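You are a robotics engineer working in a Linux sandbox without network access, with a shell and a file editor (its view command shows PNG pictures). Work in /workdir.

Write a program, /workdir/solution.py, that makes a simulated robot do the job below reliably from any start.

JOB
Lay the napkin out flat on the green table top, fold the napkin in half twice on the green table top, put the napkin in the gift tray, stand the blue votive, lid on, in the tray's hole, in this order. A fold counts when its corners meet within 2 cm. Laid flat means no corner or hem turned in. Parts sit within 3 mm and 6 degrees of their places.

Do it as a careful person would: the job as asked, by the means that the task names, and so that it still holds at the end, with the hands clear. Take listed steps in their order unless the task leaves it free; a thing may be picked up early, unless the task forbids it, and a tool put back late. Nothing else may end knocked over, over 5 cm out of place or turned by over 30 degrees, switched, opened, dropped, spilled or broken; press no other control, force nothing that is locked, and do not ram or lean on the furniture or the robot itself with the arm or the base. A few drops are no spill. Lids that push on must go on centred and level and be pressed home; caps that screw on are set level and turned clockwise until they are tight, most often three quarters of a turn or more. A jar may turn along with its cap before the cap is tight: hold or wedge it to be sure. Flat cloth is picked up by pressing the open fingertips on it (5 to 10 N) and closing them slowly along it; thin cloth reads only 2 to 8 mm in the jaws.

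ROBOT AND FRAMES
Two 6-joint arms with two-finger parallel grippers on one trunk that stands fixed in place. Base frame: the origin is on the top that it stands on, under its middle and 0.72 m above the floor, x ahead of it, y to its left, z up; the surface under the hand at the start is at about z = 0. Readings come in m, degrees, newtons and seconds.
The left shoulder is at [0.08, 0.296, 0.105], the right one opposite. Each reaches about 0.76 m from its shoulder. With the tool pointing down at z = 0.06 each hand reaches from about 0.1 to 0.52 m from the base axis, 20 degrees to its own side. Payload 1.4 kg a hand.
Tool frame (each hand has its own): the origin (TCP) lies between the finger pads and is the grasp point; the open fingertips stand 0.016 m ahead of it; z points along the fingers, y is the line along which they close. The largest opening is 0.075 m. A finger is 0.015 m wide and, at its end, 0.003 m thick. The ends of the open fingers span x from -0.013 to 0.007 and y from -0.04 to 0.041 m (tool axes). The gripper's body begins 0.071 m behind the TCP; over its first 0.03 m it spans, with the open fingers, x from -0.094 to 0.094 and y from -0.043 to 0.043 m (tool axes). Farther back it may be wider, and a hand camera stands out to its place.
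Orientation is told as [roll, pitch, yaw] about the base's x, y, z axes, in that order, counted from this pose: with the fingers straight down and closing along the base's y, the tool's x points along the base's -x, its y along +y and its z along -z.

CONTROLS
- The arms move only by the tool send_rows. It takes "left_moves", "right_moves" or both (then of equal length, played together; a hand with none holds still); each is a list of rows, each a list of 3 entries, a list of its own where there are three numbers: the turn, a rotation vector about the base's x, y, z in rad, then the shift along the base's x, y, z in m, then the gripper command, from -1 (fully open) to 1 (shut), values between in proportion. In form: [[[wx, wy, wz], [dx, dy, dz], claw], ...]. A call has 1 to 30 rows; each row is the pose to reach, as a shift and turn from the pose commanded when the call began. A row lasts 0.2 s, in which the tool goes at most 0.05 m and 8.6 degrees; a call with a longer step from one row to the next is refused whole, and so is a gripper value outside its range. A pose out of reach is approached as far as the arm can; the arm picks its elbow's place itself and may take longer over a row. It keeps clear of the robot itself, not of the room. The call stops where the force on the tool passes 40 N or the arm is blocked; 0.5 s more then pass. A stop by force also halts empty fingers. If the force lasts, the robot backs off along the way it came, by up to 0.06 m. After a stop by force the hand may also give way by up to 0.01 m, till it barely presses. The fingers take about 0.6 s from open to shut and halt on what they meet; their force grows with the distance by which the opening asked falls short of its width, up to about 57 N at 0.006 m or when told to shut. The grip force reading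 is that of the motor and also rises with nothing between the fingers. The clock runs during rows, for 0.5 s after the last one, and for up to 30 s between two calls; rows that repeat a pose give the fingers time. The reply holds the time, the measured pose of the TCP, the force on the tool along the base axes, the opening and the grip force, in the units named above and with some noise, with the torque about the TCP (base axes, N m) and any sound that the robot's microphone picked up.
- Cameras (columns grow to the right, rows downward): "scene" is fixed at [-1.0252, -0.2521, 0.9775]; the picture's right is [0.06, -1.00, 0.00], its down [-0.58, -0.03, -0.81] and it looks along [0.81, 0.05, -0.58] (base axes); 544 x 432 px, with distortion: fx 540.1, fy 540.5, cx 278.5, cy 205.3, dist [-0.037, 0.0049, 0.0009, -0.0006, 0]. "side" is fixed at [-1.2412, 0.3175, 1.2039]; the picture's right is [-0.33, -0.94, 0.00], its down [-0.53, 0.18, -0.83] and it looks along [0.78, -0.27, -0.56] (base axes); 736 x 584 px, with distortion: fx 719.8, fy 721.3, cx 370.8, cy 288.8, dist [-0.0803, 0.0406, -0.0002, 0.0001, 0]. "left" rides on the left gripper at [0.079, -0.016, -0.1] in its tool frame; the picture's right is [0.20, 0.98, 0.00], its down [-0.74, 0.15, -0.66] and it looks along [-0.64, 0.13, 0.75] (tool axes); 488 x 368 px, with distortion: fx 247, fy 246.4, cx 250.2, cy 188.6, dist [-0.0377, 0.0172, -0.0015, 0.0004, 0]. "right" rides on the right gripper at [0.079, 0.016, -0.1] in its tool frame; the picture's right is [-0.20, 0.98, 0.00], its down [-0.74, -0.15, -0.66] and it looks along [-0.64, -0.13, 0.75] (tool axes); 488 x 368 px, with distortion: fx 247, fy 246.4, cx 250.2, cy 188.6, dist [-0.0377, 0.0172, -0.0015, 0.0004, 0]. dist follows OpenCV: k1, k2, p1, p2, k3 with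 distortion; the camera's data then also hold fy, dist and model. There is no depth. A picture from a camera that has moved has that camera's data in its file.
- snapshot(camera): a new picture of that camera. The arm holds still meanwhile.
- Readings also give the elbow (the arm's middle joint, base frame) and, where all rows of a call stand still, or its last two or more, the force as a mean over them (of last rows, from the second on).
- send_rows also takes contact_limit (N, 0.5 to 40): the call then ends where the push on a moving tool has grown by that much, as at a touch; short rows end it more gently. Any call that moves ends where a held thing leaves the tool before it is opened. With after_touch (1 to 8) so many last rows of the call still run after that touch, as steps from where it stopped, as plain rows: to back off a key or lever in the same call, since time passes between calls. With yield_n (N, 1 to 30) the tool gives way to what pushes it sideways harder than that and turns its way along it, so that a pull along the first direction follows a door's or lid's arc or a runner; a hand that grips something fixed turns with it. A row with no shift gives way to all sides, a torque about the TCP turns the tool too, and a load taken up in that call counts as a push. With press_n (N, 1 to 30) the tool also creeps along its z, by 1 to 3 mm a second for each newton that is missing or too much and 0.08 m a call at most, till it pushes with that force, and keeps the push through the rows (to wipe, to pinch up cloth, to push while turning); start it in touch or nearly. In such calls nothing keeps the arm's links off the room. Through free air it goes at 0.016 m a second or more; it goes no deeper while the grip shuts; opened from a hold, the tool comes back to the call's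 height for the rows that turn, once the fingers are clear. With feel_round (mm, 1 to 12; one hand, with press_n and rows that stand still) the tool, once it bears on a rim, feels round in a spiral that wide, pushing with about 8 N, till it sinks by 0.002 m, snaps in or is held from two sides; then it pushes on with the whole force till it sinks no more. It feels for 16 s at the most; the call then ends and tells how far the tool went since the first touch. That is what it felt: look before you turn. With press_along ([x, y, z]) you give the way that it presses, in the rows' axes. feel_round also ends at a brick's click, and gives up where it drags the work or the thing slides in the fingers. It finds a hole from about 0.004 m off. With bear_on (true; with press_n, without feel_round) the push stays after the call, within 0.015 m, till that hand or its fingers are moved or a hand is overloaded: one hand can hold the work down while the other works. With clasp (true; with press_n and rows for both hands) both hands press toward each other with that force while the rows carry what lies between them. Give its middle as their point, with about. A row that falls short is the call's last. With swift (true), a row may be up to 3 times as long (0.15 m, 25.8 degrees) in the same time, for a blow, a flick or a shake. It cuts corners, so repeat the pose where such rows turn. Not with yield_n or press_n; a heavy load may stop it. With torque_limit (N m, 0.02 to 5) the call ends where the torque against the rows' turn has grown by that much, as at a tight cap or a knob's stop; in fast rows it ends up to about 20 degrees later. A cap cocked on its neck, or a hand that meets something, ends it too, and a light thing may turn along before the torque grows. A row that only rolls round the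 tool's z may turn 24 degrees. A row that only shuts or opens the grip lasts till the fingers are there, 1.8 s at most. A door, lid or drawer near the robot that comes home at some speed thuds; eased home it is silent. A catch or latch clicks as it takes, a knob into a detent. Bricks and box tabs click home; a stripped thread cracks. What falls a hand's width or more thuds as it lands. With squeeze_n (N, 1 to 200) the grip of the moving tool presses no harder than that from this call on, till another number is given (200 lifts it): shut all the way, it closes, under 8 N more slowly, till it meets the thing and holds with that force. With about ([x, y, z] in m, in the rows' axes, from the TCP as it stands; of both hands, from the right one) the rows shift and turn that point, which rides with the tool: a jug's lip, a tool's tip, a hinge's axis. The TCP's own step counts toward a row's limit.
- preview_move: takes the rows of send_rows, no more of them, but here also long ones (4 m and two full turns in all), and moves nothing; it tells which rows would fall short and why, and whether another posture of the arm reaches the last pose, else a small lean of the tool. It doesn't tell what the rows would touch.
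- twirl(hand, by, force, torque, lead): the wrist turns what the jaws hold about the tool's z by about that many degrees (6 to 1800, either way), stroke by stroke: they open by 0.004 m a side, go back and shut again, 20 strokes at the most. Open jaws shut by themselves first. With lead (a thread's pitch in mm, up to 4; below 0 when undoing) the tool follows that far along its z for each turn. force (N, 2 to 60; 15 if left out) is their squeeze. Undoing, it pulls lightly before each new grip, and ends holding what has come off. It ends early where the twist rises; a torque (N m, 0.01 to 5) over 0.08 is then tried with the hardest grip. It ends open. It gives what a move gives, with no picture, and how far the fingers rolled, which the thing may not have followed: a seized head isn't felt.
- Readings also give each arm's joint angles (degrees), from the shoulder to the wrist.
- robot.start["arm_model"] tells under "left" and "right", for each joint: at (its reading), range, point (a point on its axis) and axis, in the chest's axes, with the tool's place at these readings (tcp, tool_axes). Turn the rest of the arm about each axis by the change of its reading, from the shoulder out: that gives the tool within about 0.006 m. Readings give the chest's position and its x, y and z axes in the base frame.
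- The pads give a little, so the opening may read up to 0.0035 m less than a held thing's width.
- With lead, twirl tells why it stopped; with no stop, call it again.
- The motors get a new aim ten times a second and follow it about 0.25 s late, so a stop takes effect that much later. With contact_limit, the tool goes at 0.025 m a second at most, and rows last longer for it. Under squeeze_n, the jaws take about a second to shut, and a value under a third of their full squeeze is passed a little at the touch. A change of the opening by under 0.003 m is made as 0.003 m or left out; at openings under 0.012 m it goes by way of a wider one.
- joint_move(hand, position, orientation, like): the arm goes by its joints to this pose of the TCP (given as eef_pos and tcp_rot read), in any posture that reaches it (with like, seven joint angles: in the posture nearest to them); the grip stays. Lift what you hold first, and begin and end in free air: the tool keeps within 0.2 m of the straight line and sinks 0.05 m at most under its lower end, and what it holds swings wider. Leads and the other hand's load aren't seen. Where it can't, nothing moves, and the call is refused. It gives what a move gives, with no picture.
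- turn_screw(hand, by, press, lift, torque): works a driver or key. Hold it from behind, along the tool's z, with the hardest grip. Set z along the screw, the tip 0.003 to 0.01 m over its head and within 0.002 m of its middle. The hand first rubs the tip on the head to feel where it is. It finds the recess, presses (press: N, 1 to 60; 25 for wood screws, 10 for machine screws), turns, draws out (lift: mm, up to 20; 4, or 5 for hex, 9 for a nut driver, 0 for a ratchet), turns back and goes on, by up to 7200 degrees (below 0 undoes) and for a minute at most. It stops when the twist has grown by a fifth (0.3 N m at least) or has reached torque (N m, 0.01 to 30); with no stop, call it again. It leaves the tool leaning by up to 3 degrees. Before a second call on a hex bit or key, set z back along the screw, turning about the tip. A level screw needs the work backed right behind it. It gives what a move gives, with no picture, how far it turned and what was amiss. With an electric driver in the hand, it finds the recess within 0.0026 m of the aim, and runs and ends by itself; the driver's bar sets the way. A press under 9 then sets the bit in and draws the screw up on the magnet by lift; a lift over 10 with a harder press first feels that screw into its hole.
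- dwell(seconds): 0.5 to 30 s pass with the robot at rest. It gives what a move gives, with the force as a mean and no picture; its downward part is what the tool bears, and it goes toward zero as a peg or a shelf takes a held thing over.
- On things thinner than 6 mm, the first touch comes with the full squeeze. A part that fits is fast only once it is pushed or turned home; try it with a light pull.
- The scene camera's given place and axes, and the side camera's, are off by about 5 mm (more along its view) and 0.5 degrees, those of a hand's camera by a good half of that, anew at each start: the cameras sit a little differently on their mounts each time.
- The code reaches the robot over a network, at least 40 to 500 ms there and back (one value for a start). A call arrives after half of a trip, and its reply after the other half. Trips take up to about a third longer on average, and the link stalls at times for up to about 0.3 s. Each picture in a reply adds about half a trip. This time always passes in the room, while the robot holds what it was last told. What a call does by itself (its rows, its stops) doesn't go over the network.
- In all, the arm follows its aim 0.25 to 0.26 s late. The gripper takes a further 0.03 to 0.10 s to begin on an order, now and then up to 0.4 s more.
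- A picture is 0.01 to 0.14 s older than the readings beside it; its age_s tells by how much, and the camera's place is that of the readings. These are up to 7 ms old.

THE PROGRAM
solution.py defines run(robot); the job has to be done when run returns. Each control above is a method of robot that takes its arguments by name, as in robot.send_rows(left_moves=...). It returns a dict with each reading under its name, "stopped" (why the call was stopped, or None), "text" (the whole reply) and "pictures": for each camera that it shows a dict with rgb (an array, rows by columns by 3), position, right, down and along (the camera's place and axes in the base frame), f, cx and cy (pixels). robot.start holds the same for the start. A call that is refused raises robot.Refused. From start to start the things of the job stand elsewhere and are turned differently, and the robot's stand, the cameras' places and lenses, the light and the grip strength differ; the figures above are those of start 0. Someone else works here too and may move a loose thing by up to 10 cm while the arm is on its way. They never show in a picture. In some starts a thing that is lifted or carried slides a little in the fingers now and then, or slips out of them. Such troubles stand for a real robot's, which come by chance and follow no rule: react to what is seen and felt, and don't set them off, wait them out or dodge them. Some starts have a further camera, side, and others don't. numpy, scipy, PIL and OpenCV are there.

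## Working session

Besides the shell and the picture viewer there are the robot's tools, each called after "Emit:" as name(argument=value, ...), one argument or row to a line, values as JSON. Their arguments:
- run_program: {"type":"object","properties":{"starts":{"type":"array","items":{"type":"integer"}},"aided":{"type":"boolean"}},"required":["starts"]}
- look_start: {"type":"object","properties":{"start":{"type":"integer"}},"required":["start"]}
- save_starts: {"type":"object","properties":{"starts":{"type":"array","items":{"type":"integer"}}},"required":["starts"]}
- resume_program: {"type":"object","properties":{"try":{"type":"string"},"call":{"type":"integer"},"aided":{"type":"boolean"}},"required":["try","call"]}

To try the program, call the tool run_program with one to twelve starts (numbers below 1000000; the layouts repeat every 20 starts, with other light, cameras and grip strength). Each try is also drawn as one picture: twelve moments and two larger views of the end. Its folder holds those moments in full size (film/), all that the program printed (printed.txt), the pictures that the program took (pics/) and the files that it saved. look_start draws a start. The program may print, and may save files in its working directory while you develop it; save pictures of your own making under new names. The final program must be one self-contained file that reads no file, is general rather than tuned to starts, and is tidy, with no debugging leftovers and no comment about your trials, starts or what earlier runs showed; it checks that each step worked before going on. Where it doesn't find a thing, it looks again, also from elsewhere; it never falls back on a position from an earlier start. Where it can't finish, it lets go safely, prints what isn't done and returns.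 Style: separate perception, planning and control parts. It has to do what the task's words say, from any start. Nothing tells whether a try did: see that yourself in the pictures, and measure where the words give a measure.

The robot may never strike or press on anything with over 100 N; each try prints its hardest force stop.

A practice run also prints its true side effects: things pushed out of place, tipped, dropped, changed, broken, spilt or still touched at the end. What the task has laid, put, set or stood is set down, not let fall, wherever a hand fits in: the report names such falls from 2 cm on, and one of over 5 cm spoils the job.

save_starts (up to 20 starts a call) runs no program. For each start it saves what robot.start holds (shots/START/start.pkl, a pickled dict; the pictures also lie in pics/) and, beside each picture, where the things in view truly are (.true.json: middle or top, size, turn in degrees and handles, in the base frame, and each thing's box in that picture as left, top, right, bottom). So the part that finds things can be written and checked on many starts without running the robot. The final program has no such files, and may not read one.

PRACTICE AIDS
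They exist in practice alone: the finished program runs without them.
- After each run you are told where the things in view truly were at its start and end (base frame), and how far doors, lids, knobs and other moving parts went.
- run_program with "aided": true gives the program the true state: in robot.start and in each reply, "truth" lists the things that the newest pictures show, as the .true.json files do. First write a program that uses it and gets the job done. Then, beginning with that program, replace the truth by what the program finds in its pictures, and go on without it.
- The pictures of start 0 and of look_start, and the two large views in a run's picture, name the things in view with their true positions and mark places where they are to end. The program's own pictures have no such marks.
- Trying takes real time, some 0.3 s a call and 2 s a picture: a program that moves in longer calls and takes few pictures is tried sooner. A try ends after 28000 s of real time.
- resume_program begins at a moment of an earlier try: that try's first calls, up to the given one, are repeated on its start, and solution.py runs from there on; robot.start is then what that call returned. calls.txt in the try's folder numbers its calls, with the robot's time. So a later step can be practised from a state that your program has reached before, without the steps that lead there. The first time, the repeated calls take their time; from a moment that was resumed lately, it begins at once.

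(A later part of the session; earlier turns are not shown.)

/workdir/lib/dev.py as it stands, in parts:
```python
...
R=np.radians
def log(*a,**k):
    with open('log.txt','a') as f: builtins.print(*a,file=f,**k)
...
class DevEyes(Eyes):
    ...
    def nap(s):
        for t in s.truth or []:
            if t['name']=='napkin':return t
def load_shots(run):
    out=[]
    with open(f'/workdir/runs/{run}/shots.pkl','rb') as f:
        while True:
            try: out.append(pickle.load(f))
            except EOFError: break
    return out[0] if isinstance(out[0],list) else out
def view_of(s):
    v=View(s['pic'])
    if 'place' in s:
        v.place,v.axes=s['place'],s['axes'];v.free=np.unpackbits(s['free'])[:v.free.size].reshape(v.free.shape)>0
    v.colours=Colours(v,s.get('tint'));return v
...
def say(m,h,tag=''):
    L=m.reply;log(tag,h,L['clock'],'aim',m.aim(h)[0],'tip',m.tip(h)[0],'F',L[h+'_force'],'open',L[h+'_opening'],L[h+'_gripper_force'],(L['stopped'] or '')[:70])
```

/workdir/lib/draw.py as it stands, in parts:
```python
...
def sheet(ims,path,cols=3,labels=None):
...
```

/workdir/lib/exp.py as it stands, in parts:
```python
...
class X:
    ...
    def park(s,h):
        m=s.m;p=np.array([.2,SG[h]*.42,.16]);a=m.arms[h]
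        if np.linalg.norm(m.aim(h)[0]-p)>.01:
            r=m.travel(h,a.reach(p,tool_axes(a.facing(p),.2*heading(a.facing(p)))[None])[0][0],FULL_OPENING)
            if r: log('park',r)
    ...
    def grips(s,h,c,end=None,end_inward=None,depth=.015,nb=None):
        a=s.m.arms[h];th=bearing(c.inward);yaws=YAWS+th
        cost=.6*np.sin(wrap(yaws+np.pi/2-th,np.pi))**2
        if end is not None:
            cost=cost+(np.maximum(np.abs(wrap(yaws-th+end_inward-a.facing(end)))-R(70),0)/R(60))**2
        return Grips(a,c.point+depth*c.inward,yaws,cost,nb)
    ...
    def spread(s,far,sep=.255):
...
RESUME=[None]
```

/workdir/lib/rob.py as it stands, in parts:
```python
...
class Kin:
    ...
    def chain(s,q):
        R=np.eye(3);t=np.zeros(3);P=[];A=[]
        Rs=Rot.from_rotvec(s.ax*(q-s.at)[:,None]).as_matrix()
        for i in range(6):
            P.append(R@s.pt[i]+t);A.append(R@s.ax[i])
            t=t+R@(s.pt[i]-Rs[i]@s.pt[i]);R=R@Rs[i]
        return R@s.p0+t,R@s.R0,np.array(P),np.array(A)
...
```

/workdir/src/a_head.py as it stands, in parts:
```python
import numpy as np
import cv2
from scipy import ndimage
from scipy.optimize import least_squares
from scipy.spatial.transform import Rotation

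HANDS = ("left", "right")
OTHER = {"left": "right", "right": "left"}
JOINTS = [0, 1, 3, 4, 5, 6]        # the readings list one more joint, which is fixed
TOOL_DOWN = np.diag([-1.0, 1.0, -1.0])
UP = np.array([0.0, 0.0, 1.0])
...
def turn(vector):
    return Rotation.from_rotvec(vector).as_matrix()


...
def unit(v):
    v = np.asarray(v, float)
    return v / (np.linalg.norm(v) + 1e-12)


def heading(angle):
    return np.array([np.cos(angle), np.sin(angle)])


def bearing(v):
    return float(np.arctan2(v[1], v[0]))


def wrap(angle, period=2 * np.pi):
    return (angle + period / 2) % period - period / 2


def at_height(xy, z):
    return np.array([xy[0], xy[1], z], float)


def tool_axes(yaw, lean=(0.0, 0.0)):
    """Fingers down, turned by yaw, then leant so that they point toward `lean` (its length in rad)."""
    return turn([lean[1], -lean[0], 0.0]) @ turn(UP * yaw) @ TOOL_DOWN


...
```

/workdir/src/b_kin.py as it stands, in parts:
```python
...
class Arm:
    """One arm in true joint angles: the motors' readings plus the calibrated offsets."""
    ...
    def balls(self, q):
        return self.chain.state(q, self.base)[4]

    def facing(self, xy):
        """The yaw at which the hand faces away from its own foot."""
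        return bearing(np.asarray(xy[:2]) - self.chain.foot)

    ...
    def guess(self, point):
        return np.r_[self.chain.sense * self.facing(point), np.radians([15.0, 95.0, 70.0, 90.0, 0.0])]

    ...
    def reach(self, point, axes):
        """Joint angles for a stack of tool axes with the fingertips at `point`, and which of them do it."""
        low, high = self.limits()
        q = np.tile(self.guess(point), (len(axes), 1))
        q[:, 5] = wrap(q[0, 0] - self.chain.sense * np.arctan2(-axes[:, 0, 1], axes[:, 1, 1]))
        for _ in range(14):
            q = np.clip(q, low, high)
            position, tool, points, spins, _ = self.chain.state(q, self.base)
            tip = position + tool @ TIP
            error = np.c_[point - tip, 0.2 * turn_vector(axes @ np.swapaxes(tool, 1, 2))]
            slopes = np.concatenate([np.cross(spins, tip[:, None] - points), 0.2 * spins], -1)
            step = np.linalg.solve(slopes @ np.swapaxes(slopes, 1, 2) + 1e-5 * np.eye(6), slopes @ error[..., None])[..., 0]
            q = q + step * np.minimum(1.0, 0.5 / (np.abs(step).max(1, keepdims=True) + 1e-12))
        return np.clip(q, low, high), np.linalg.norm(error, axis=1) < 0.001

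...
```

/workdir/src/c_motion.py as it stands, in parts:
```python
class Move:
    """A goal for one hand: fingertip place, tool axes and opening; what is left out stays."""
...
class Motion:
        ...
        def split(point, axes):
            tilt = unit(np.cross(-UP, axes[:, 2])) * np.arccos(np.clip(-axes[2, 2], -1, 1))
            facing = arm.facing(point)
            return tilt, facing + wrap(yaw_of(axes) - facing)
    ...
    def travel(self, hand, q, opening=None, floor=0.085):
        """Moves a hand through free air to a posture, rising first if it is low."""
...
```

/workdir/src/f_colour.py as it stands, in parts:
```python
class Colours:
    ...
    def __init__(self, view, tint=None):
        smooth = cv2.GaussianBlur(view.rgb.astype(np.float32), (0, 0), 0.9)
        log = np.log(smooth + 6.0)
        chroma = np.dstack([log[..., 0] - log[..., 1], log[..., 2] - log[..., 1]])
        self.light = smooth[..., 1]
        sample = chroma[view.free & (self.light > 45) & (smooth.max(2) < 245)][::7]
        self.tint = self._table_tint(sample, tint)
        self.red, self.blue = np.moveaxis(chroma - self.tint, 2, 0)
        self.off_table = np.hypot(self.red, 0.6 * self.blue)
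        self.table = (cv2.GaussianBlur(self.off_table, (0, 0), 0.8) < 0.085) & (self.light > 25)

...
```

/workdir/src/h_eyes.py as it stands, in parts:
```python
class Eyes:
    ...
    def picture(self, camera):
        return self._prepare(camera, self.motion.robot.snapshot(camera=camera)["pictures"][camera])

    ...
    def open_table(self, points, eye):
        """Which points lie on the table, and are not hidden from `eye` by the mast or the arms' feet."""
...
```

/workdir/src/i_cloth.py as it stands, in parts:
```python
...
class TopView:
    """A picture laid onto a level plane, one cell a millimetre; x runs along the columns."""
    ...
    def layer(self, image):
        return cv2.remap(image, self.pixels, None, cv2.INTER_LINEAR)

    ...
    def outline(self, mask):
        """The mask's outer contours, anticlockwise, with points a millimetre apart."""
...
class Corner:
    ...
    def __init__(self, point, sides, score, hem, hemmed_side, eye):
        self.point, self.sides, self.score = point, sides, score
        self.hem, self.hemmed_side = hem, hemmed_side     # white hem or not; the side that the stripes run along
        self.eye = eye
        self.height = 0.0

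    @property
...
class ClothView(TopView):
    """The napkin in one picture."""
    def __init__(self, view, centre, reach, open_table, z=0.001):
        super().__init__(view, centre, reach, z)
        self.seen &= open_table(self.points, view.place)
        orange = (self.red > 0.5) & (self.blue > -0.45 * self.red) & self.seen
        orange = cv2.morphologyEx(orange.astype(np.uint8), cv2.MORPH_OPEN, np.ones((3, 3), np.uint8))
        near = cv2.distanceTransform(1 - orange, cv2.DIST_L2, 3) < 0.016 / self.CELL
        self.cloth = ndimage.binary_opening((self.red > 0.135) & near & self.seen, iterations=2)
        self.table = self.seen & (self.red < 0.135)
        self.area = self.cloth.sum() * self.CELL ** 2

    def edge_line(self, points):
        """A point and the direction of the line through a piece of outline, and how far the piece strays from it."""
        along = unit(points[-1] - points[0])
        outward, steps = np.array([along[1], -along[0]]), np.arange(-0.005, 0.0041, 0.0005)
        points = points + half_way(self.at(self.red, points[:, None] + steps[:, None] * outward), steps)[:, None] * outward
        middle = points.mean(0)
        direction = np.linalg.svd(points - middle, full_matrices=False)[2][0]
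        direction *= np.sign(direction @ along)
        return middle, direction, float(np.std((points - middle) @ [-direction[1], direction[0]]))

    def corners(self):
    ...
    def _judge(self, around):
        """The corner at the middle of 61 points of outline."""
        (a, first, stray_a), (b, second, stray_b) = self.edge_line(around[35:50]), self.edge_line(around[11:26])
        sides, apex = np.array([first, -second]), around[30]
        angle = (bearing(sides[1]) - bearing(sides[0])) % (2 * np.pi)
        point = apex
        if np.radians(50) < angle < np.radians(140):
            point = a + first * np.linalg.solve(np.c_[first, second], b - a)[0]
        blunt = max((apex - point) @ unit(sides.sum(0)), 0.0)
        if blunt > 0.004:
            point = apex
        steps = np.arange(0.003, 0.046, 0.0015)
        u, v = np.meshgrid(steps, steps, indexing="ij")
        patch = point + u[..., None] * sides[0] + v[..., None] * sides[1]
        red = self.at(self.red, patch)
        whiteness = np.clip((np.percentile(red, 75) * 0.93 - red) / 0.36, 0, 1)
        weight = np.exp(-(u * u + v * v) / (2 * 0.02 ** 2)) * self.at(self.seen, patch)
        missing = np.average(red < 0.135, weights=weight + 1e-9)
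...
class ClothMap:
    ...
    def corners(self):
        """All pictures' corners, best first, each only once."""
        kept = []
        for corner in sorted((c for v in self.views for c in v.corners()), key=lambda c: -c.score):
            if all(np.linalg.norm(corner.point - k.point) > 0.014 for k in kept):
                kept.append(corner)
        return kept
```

View /workdir/view/a.png

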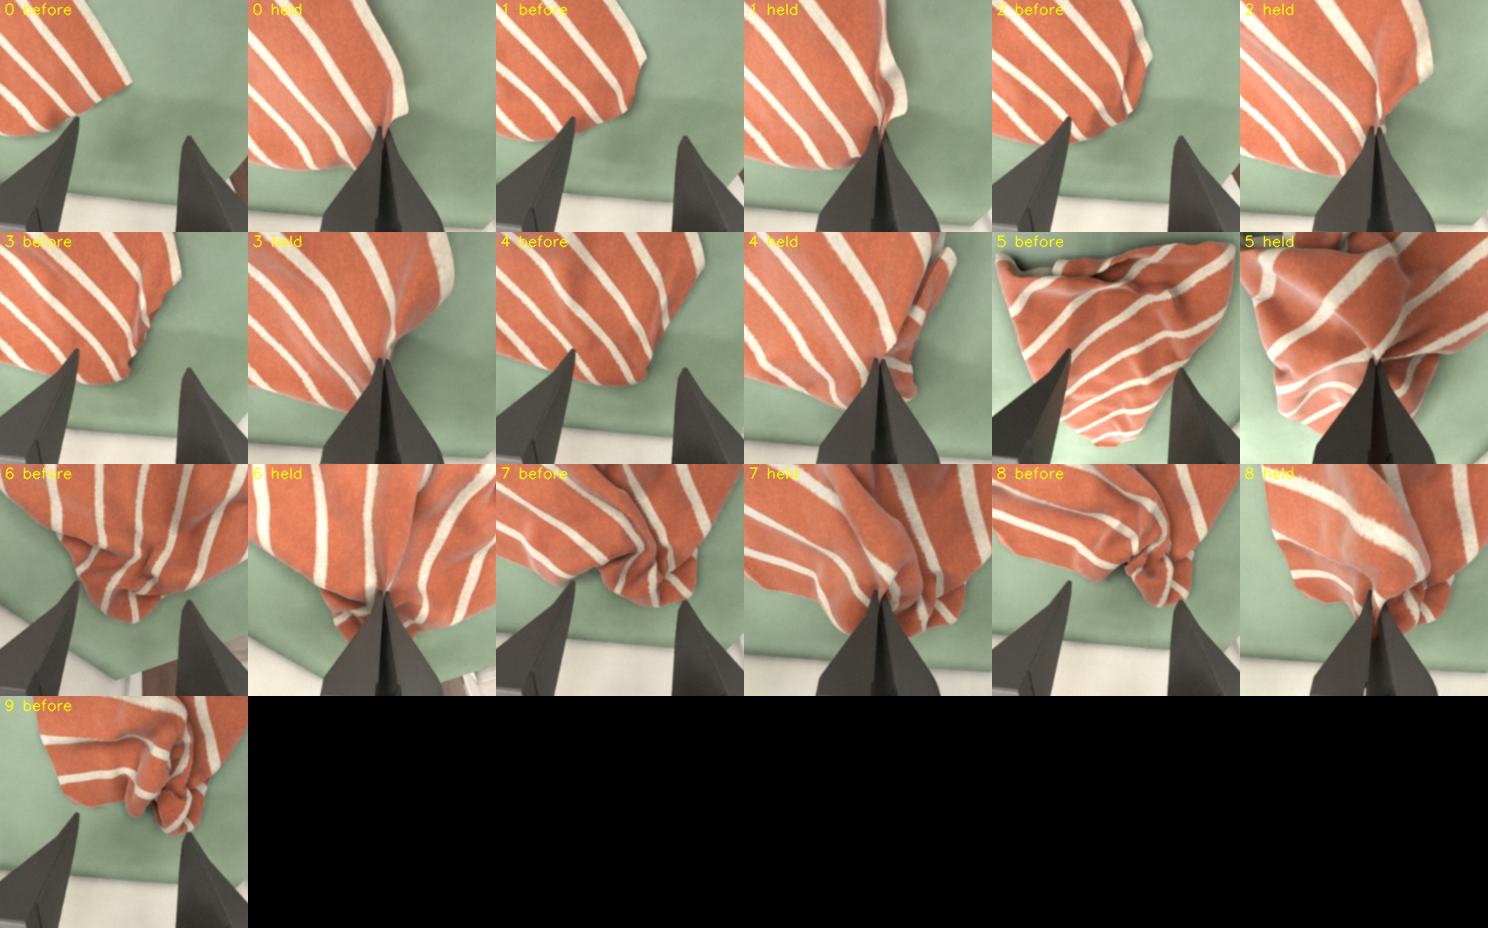

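```bash
cd /workdir && cat > solution.py <<'E'
import sys; sys.path.insert(0,'/workdir/lib')
from exp import *
RESUME[0]='/workdir/runs/009_start4/calib.pkl'
def run(robot):
    x=X(robot);m=x.m;e=x.e;h=L;a=m.arms[h];log(time.ctime())
    x.park(Rr)
    P=np.array([.233,.185]);inw=np.array([0,-1.])
    tests=[(.04,.028,90,3),(.034,.022,90,3),(.04,.03,45,3),(.036,.036,0,3)]
    for k,(w,d,rel,F) in enumerate(tests+tests[:1]):
        yaw=bearing(inw)+np.pi/2;yaw=a.facing(P)+wrap(yaw-a.facing(P),np.pi);ax=tool_axes(yaw)
        q=a.reach(at_height(P,.085),ax[None])[0][0];m.travel(h,q,FULL_OPENING,floor=.05)
        e.tag='before';cv=ClothView(e.picture(h),P,.07,e.open_table);cs=[c for c in cv.corners() if np.linalg.norm(c.point-P)<.04]
        T=np.array(e.nap()['own_corners'][3])
        if cs: c=cs[0];P,inw=c.point,c.inward
        log('corner',P,inw,cs and (round(cs[0].score,2),cs[0].faults),'true',T,m.reply['clock'])
        if k==len(tests) or not cs:break
        yaw=bearing(inw)+np.pi/2+R(rel);yaw=a.facing(P)+wrap(yaw-a.facing(P),np.pi);ax=tool_axes(yaw)
        p=P+d*inw
        if rel==45:p=p+.012*ax[:2,1]*np.sign(ax[:2,1]@inw)-.008*ax[:2,0]*np.sign(ax[:2,0]@inw)
        m.go({h:[Move(at_height(p,.04),ax,w),Move(at_height(p,.006))]},speed=.12)
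        m.go({h:Move(at_height(p,-.008))},speed=.025,contact_limit=4);z=m.tip(h)[0][2]
        m.go({h:[Move(opening=w),Move(opening=w*.66),Move(opening=w*.33),Move(opening=0)]},least_rows=2,rest=1,press_n=6,press_along=[0,0,-1])
        o=m.reply[h+'_opening'];t=m.tip(h)[0]
        m.go({h:Move(at_height(p+inw*.02,.08))},speed=.15,rest=1);e.tag='held';e.picture(h);T=np.array(e.nap()['own_corners'][3])
        log('TEST',w,d,rel,F,'touch %.4f'%z,'tip',t,'open',o,m.reply[h+'_opening'],m.reply[h+'_gripper_force'],'corner-tip',T-m.tip(h)[0])
        m.go({h:[Move(at_height(p,.03)),Move(at_height(p,.006))]},speed=.1)
        m.go({h:Move(at_height(p,-.008))},speed=.025,contact_limit=3)
        m.go({h:[Move(opening=0),Move(opening=w*.33),Move(opening=w*.66),Move(opening=w+.004)]},least_rows=2,rest=1,press_n=F,press_along=[0,0,-1]);say(m,h,'opened')
        m.go({h:Move(at_height(p,.06))},speed=.1)
        P=T[:2]*0+P
    log(time.ctime())
E
cat > lib/hs.py <<'E'
import sys;sys.path.insert(0,'/workdir/lib')
from cview import *
ims=[];lab=[]
for run in sys.argv[1].split(','):
  ss=[s for s in load_shots(run) if s['tag'] in sys.argv[2].split(',')]
  ims+=[cv2.resize(s['pic']['rgb'][:290,90:400],None,fx=.8,fy=.8) for s in ss];lab+=[f"{run[-2:]} {i} {s['tag']}" for i,s in enumerate(ss)]
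sheet(ims,'/workdir/view/a.png',int(sys.argv[3]),lab)
E
```

```text
(no output)
```

Emit:
resume_program(
  try="009_start4",
  call=50,
  aided=true,
)

```text
start 4: the program ran to its end; ended at 269 s after 47 calls; force stops 0; side effects: none; picture: runs/012_start4/film.png
truly, at the start (base frame, m): napkin middle [0.128, -0.039, 0.018], its own corners [[0.075, 0.053, 0.001], [0.171, 0.023, 0.004], [0.099, -0.104, 0.029], [0.119, 0.004, 0.044]], 22% lying open; green table top top [0.199, -0.32, 0.0], turned 90.0 degrees; gift tray top [0.21, -0.707, 0.005], turned 90.0 degrees; votive candle middle [0.012, -0.444, 0.027], turned 179.0 degrees; votive lid middle [0.015, -0.761, 0.015], turned 158.0 degrees; gift tray middle [0.21, -0.67, 0.014], turned -90.0 degrees; door lever middle [0.472, 0.561, 0.301], turned to -0.0 degrees (shut 0.0, open 40.0)
truly, at the end (base frame, m): napkin middle [0.217, 0.002, 0.006], its own corners [[0.196, 0.006, 0.002], [0.24, -0.215, 0.001], [0.194, 0.016, 0.001], [0.221, 0.204, 0.002]], 57% lying open; gift tray top [0.21, -0.707, 0.005], turned 90.0 degrees; votive candle middle [0.012, -0.444, 0.027], turned 179.0 degrees; votive lid middle [0.015, -0.761, 0.015], turned 158.0 degrees; gift tray middle [0.21, -0.67, 0.014], turned -90.0 degrees
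truly, parts that move: door lever turns from 0 (shut) to 40 (open) degrees: -0 at the start, -0 to -0 on the way, -0 at the end
```

```bash
cd /workdir; cut -c1-190 runs/012_start4/log.txt; python lib/hs.py 012_start4 before,held 5
```

```text
Fri Dec 25 12:36:06 2026
corner [0.231 0.186] [-0.041 -0.999] (0.29, array([0.461, 1.768, 0.115, 0.143, 0.005])) true [0.233 0.185 0.001] 161.0
TEST 0.04 0.028 90 3 touch 0.0015 tip [0.228 0.161 0.001] open 0.0008 0.0008 52.0 corner-tip [ 0.012  0.009 -0.028]
opened left 190.6 aim [0.234 0.157 0.001] tip [0.234 0.157 0.001] F [0.4, 0.7, 2.7] open 0.0436 0.1 
corner [0.226 0.189] [-0.064 -0.998] (0.32, array([0.144, 1.726, 0.193, 0.262, 0.122])) true [0.228 0.188 0.001] 195.6
TEST 0.034 0.022 90 3 touch 0.0012 tip [0.222 0.168 0.001] open 0.0016 0.0016 52.3 corner-tip [-0.001  0.016  0.015]
opened left 219.7 aim [0.226 0.166 0.001] tip [0.226 0.166 0.001] F [-0.3, 0.8, 3.3] open 0.0384 0.0 
corner [0.231 0.194] [-0.152 -0.988] (0.33, array([-0.106,  1.691,  0.227,  0.235,  0.045])) true [0.23  0.192 0.006] 224.8
TEST 0.04 0.03 45 3 touch 0.0017 tip [0.237 0.157 0.001] open 0.0016 0.0016 50.4 corner-tip [-0.01   0.028 -0.015]
opened left 244.3 aim [0.243 0.156 0.002] tip [0.243 0.156 0.002] F [-0.6, 0.0, 5.7] open 0.044 0.1 
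corner [0.217 0.199] [-0.024 -1.   ] (0.12, array([-0.617,  2.493,  0.16 ,  1.022,  0.   ])) true [0.219 0.201 0.005] 248.3
TEST 0.036 0.036 0 3 touch 0.0018 tip [0.213 0.167 0.001] open 0.0018 0.0016 53.3 corner-tip [ 0.003  0.013 -0.017]
opened left 264.9 aim [0.216 0.165 0.002] tip [0.216 0.165 0.002] F [0.7, 0.9, 6.0] open 0.0396 0.1 
corner [0.22  0.205] [-0.101 -0.995] (0.42, array([0.193, 1.436, 0.133, 0.205, 0.   ])) true [0.221 0.204 0.002] 267.8
Fri Dec 25 12:43:45 2026
```

View /workdir/view/a.png

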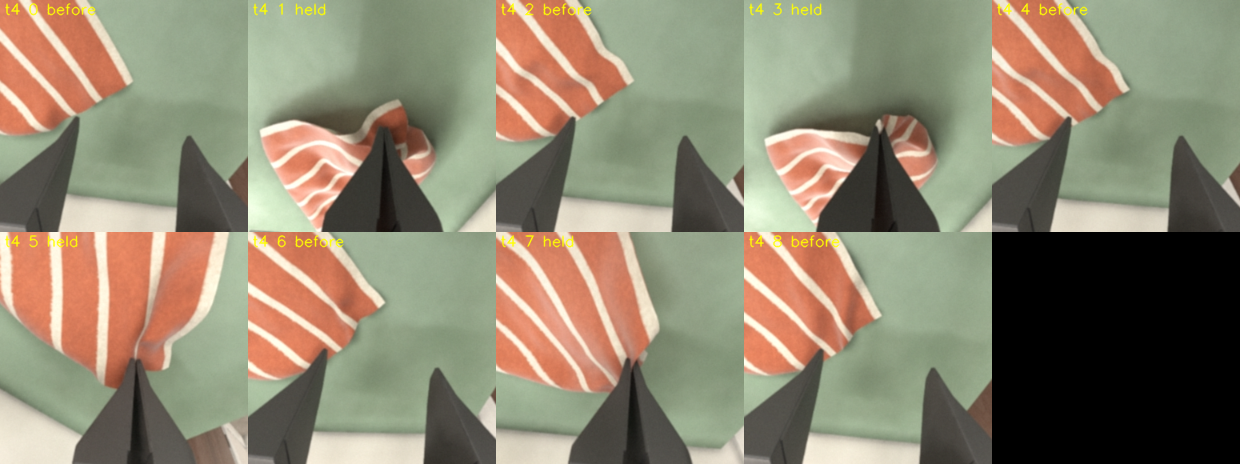

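```bash
cd /workdir
sed -n 1,14p runs/012_start4/calls.txt; python - <<'E'
import sys;sys.path.insert(0,'/workdir/lib')
from cview import *
ims=[];lab=[]
for run,idx in(('009_start2',(3,8,9)),('009_start5',(7,))):
  S=load_shots(run)
  for i in idx:
    v=view_of(S[i]);c=v.colours
    g=lambda a,lo,hi:cv2.applyColorMap(np.uint8(np.clip((a-lo)/(hi-lo),0,1)*255),cv2.COLORMAP_JET)[...,::-1]
    ims+=[v.rgb[:250],g(c.red,-.1,.4)[:250],g(c.blue,-.25,.25)[:250]];lab+=[f'{i} {c.tint}','red','blue']
sheet(ims,'view/a.png',3,lab)
E
```

```text
1 2.5 s send_rows
2 5.8 s send_rows
3 6.3 s snapshot
4 10.9 s send_rows
5 15.6 s send_rows
6 16.2 s snapshot
7 21.2 s send_rows
8 26.7 s send_rows
9 27.2 s snapshot
10 29.5 s send_rows
11 31.1 s send_rows
12 34.1 s send_rows
13 39.4 s send_rows
14 43.8 s send_rows
```

View /workdir/view/a.png

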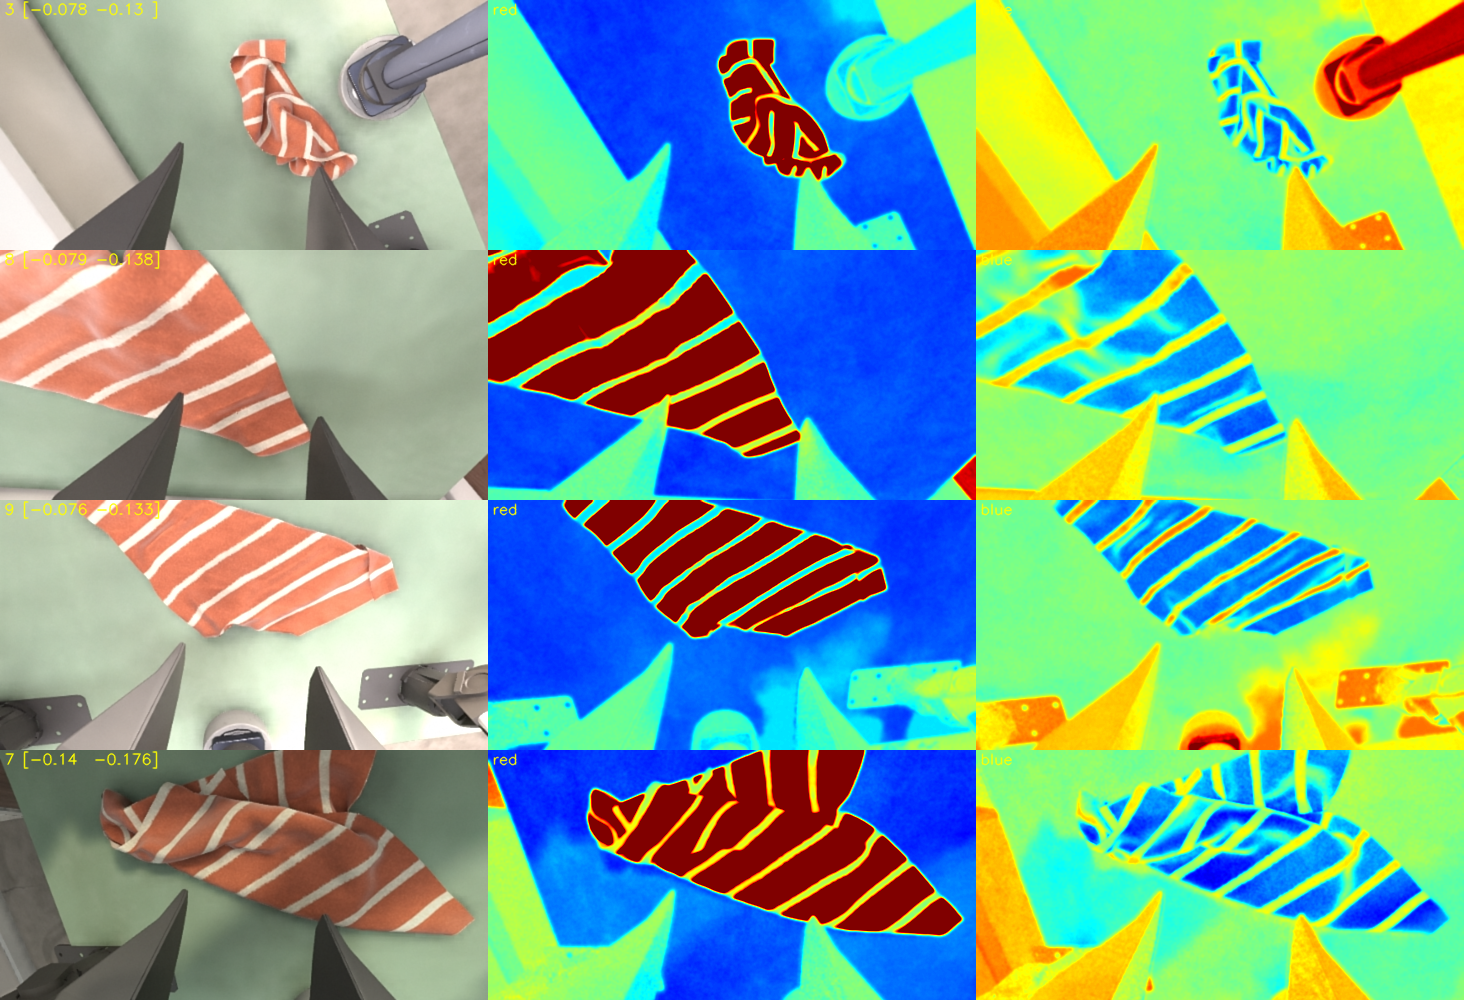

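```bash
cd /workdir && ls runs/009_start3/ runs/009_start3/film; tail -5 runs/009_start3/calls.txt; python - <<'E'
import sys;sys.path.insert(0,'/workdir/lib')
from cview import *
import glob
fs=sorted(glob.glob('runs/009_start3/film/*'))[-2:]
sheet([cv2.resize(cv2.imread(f)[...,::-1],(640,480)) for f in fs],'view/a.png',2)
E
```

```text
runs/009_start3/:
calib.pkl
calls.txt
film
film.png
log.txt
pics
printed.txt
shots.pkl
solution.py

runs/009_start3/film:
00_0s.png
01_5s.png
02_22s.png
03_28s.png
04_35s.png
05_53s.png
06_61s.png
07_73s.png
08_79s.png
09_86s.png
10_98s.png
11_99s.png
37 91.4 s snapshot
38 94.1 s send_rows
39 95.2 s send_rows
40 97.9 s send_rows
41 99.3 s send_rows
```

View /workdir/view/a.png

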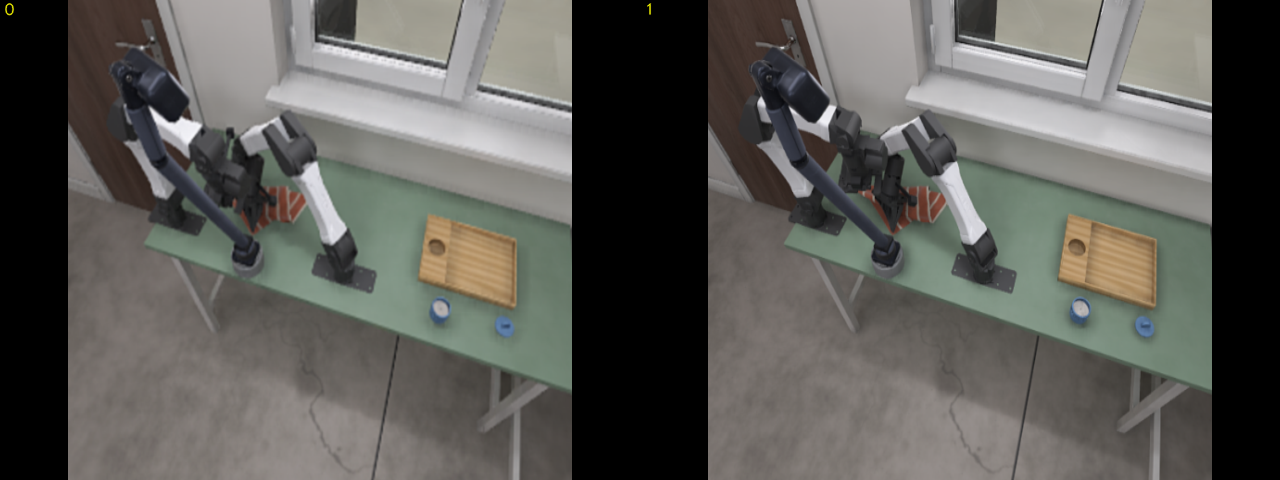

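```bash
cd /workdir && python - <<'E'
p='src/i_cloth.py';s=open(p).read()
s=s.replace("""        self.seen &= open_table(self.points, view.place)
""","""        self.seen &= open_table(self.points, view.place)
        self._mend_clipping()
""")
s=s.replace("""    def edge_line(self, points):""",'''    def _mend_clipping(self):
        """Where the picture clips, white stripes lose their hue, and glare on the table looks like them."""
        level = self.layer(self.view.colours.brightest)
        disc = cv2.getStructuringElement(cv2.MORPH_ELLIPSE, (17, 17))
        glare = cv2.morphologyEx(((level > 226) & (self.red < 0.3)).astype(np.uint8), cv2.MORPH_OPEN, disc)
        glare = ndimage.binary_dilation(glare, iterations=6) & (self.red < 0.3)
        self.red = np.where(glare, 0.0, np.maximum(self.red, 0.25 * np.clip((level - 226) / 20, 0, 1))).astype(np.float32)

    def edge_line(self, points):''')
s=s.replace("""        blunt = max((apex - point) @ unit(sides.sum(0)), 0.0)
        if blunt > 0.004:""","""        blunt = max((apex - point) @ unit(sides.sum(0)) - 0.003, 0.0)
        if blunt > 0.003:""")
s=s.replace("""        self.eye = eye
        self.height = 0.0
""","""        self.eye = eye
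""")
s+='''
    def edge_from(self, corner, side):
        """The outline from a corner on, along one of its sides, for as long as it leads away from it."""
        loops = self.views[0].outline(self.cloth)
        if not loops:
            return np.zeros((0, 2))
        loop = min(loops, key=lambda points: np.linalg.norm(points - corner.point, axis=1).min())[::1 - 2 * side]
        points = np.roll(loop, -np.argmin(np.linalg.norm(loop - corner.point, axis=1)), 0)[:340]
        distance = np.linalg.norm(points - corner.point, axis=1)
        astray = np.nonzero((np.maximum.accumulate(distance) > distance + 0.006)
                            | (distance < 0.8 * np.arange(len(points)) * TopView.CELL - 0.012))[0]
        return points[:astray[0]] if len(astray) else points

    def rectangle(self):
        """The smallest rectangle round the cloth: its corners, anticlockwise, and the share that the cloth fills."""
        box = cv2.boxPoints(cv2.minAreaRect(self.points[:, :2].astype(np.float32) * 1000)).astype(float) / 1000
        box = box[np.argsort([bearing(p - box.mean(0)) for p in box])]
        return box, self.area / np.prod(np.linalg.norm(box[1:3] - box[:2], axis=1) + TopView.CELL)
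'''
open(p,'w').write(s)
p='src/f_colour.py';s=open(p).read()
s=s.replace("self.light = smooth[..., 1]\n","self.light, self.brightest = smooth[..., 1], smooth.max(2)\n").replace("(smooth.max(2) < 245)","(self.brightest < 245)")
open(p,'w').write(s)
E
cat > src/j_grip.py <<'E'
YAWS = np.radians(np.arange(0, 360, 15))


def turned(vectors, angle):
    return vectors @ turn(UP * angle)[:2, :2].T


class Hold:
    """A place to pinch the cloth: the point where two edges meet, and the edges' inward normals.
    `line` is the direction in which the cloth will be pulled taut from there."""

    OPENING = 0.036

    def __init__(self, point, inward, line, margin=0.010, corner=None):
        self.point, self.inward, self.line, self.margin, self.corner = np.array(point[:2]), inward, line, margin, corner
        self.normals = np.array([heading(inward - np.pi / 4), heading(inward + np.pi / 4)])

    @classmethod
    def at_corner(cls, corner, line):
        return cls(corner.point, bearing(corner.inward), line, corner=corner)

    def moved(self, point, angle):
        return Hold(point, self.inward + angle, self.line + angle, self.margin)

    def gather(self, yaw):
        """How the hand moves while it shuts, so that neither finger pulls at the rest of the cloth."""
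        closing = np.stack([-np.sin(yaw), np.cos(yaw)], -1)
        return self.OPENING / 2 * np.abs(closing @ self.normals.T) @ self.normals

    def open_place(self, yaw):
        return self.point + self.margin * self.normals.sum(0) + self.gather(yaw)

    def shut_place(self, yaw):
        return self.open_place(yaw) + self.gather(yaw)


class Grips:
    """The postures in which a hand has both fingertips on the table at a hold, cheapest first."""

    LEANS = np.radians([0, 8, -8, 16, -16, 24, -24, 31, -31, 38, -38, 45, -45])

    def __init__(self, arm, hold, yaws, neighbour=None):
        index, leans = (x.ravel() for x in np.meshgrid(np.arange(len(yaws)), self.LEANS))
        axes = turn(yaws[index, None] * UP) @ TOOL_DOWN @ turn(leans[:, None] * [0.0, 1.0, 0.0])
        q, reached = arm.reach(np.c_[hold.open_place(yaws[index]), np.full(len(index), 0.004)], axes)
        clearance = arm.clearance(q, neighbour)
        costs = (leans / np.radians(35)) ** 2 + 0.3 * (q[:, 5] / np.radians(100)) ** 4 + 20 * np.maximum(0.01 - clearance, 0)
        order = [i for i in np.argsort(costs) if reached[i] and clearance[i] > 0]
        self.q, self.axes, self.index, self.costs = q[order], axes[order], index[order], costs[order]

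    def by_yaw(self, count):
        """For each yaw, the least cost and the grip that has it."""
        costs, choice = np.full(count, np.inf), np.zeros(count, int)
        costs[self.index[::-1]], choice[self.index[::-1]] = self.costs[::-1], np.arange(len(self.q))[::-1]
        return costs, choice


def paired_grips(arms, grips, count):
    """For each two yaws (left, right): the least cost of grips that leave room between the arms, and these grips."""
    left, right = grips["left"], grips["right"]
    costs, choice = np.full((count, count), np.inf), np.zeros((count, count, 2), int)
    if len(left.q) and len(right.q):
        radii, a, b = arms["left"].chain.ball_radius, arms["left"].balls(left.q), arms["right"].balls(right.q)
        apart = distance_matrix(a.reshape(-1, 3), b.reshape(-1, 3)).reshape(len(a), len(radii), len(b), len(radii))
        room = (apart - radii[:, None, None] - radii).min((1, 3)) - Arm.NEIGHBOUR_MARGIN
        total = np.where(room > 0.004, left.costs[:, None] + right.costs + 15 * np.maximum(0.025 - room, 0), np.inf)
        i, j = np.unravel_index(np.argsort(-total, axis=None), total.shape)
        costs[left.index[i], right.index[j]], choice[left.index[i], right.index[j]] = total[i, j], np.c_[i, j]
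    return costs, choice


class Carry:
    """Grips that take the cloth at `holds` and lay it down at `goals`, each hand turning with it.
    `cost` is infinite if there are none."""

    TWIST_COST = 0.25        # for a hand that turns one step more or less than the cloth

    def __init__(self, arms, holds, goals):
        self.holds, self.goals, count = holds, goals, len(YAWS)
        turns = {h: goals[h].inward - holds[h].inward for h in holds}
        take = {h: Grips(arms[h], holds[h], YAWS) for h in holds}
        lay = {h: Grips(arms[h], goals[h], YAWS + turns[h]) for h in holds}
        if len(holds) == 2:
            (take_costs, take_choice), (lay_costs, lay_choice) = (paired_grips(arms, g, count) for g in (take, lay))
            hands = HANDS
        else:
            hands = tuple(holds)
            (take_costs, take_choice), (lay_costs, lay_choice) = (g[hands[0]].by_yaw(count) for g in (take, lay))
        for axis, hand in enumerate(hands):
            start, end = arms[hand].facing(holds[hand].point), arms[hand].facing(goals[hand].point)
            wound_up = np.abs(wrap(YAWS - start) + turns[hand] + start - end) > np.radians(170)
            np.moveaxis(take_costs, axis, 0)[wound_up] = np.inf
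        twists = list(itertools.product((0, -1, 1, -2, 2), repeat=len(hands)))
        totals = np.array([take_costs + np.roll(lay_costs, np.negative(t), range(len(hands))) + self.TWIST_COST * np.dot(t, t)
                           for t in twists])
        twist, *first = np.unravel_index(np.argmin(totals), totals.shape)
        self.cost = float(totals.min())
        if np.isfinite(self.cost):
            last = (np.array(first) + twists[twist]) % count
            self.take = {h: take[h].q[i] for h, i in zip(hands, np.atleast_1d(take_choice[tuple(first)]))}
            self.lay = {h: lay[h].axes[i] for h, i in zip(hands, np.atleast_1d(lay_choice[tuple(last)]))}
E
python - <<'E'
p='/workdir/src/a_head.py';s=open(p).read()
s=s.replace("import numpy as np\nimport cv2\n","import itertools\n\nimport cv2\nimport numpy as np\n").replace("from scipy.spatial.transform import Rotation","from scipy.spatial.distance import cdist\nfrom scipy.spatial.transform import Rotation")
s=s.replace('JOINTS =','SIGN = {"left": 1, "right": -1}\nJOINTS =')
open(p,'w').write(s)
p='/workdir/src/j_grip.py';s=open(p).read();s=s.replace("distance_matrix(","cdist(");open(p,'w').write(s)
p='/workdir/src/b_kin.py';s=open(p).read()
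s=s.replace('''"""Joint angles for a stack of tool axes with the fingertips at `point`, and which of them do it."""''','''"""Joint angles for a stack of tool axes with the fingertips at `point` (one, or a stack), and which of them do it."""''')
s=s.replace("q = np.tile(self.guess(point), (len(axes), 1))","q = np.tile(self.guess(np.reshape(point, (-1, 3)).mean(0)), (len(axes), 1))")
open(p,'w').write(s)
E
```

```text
(no output)
```

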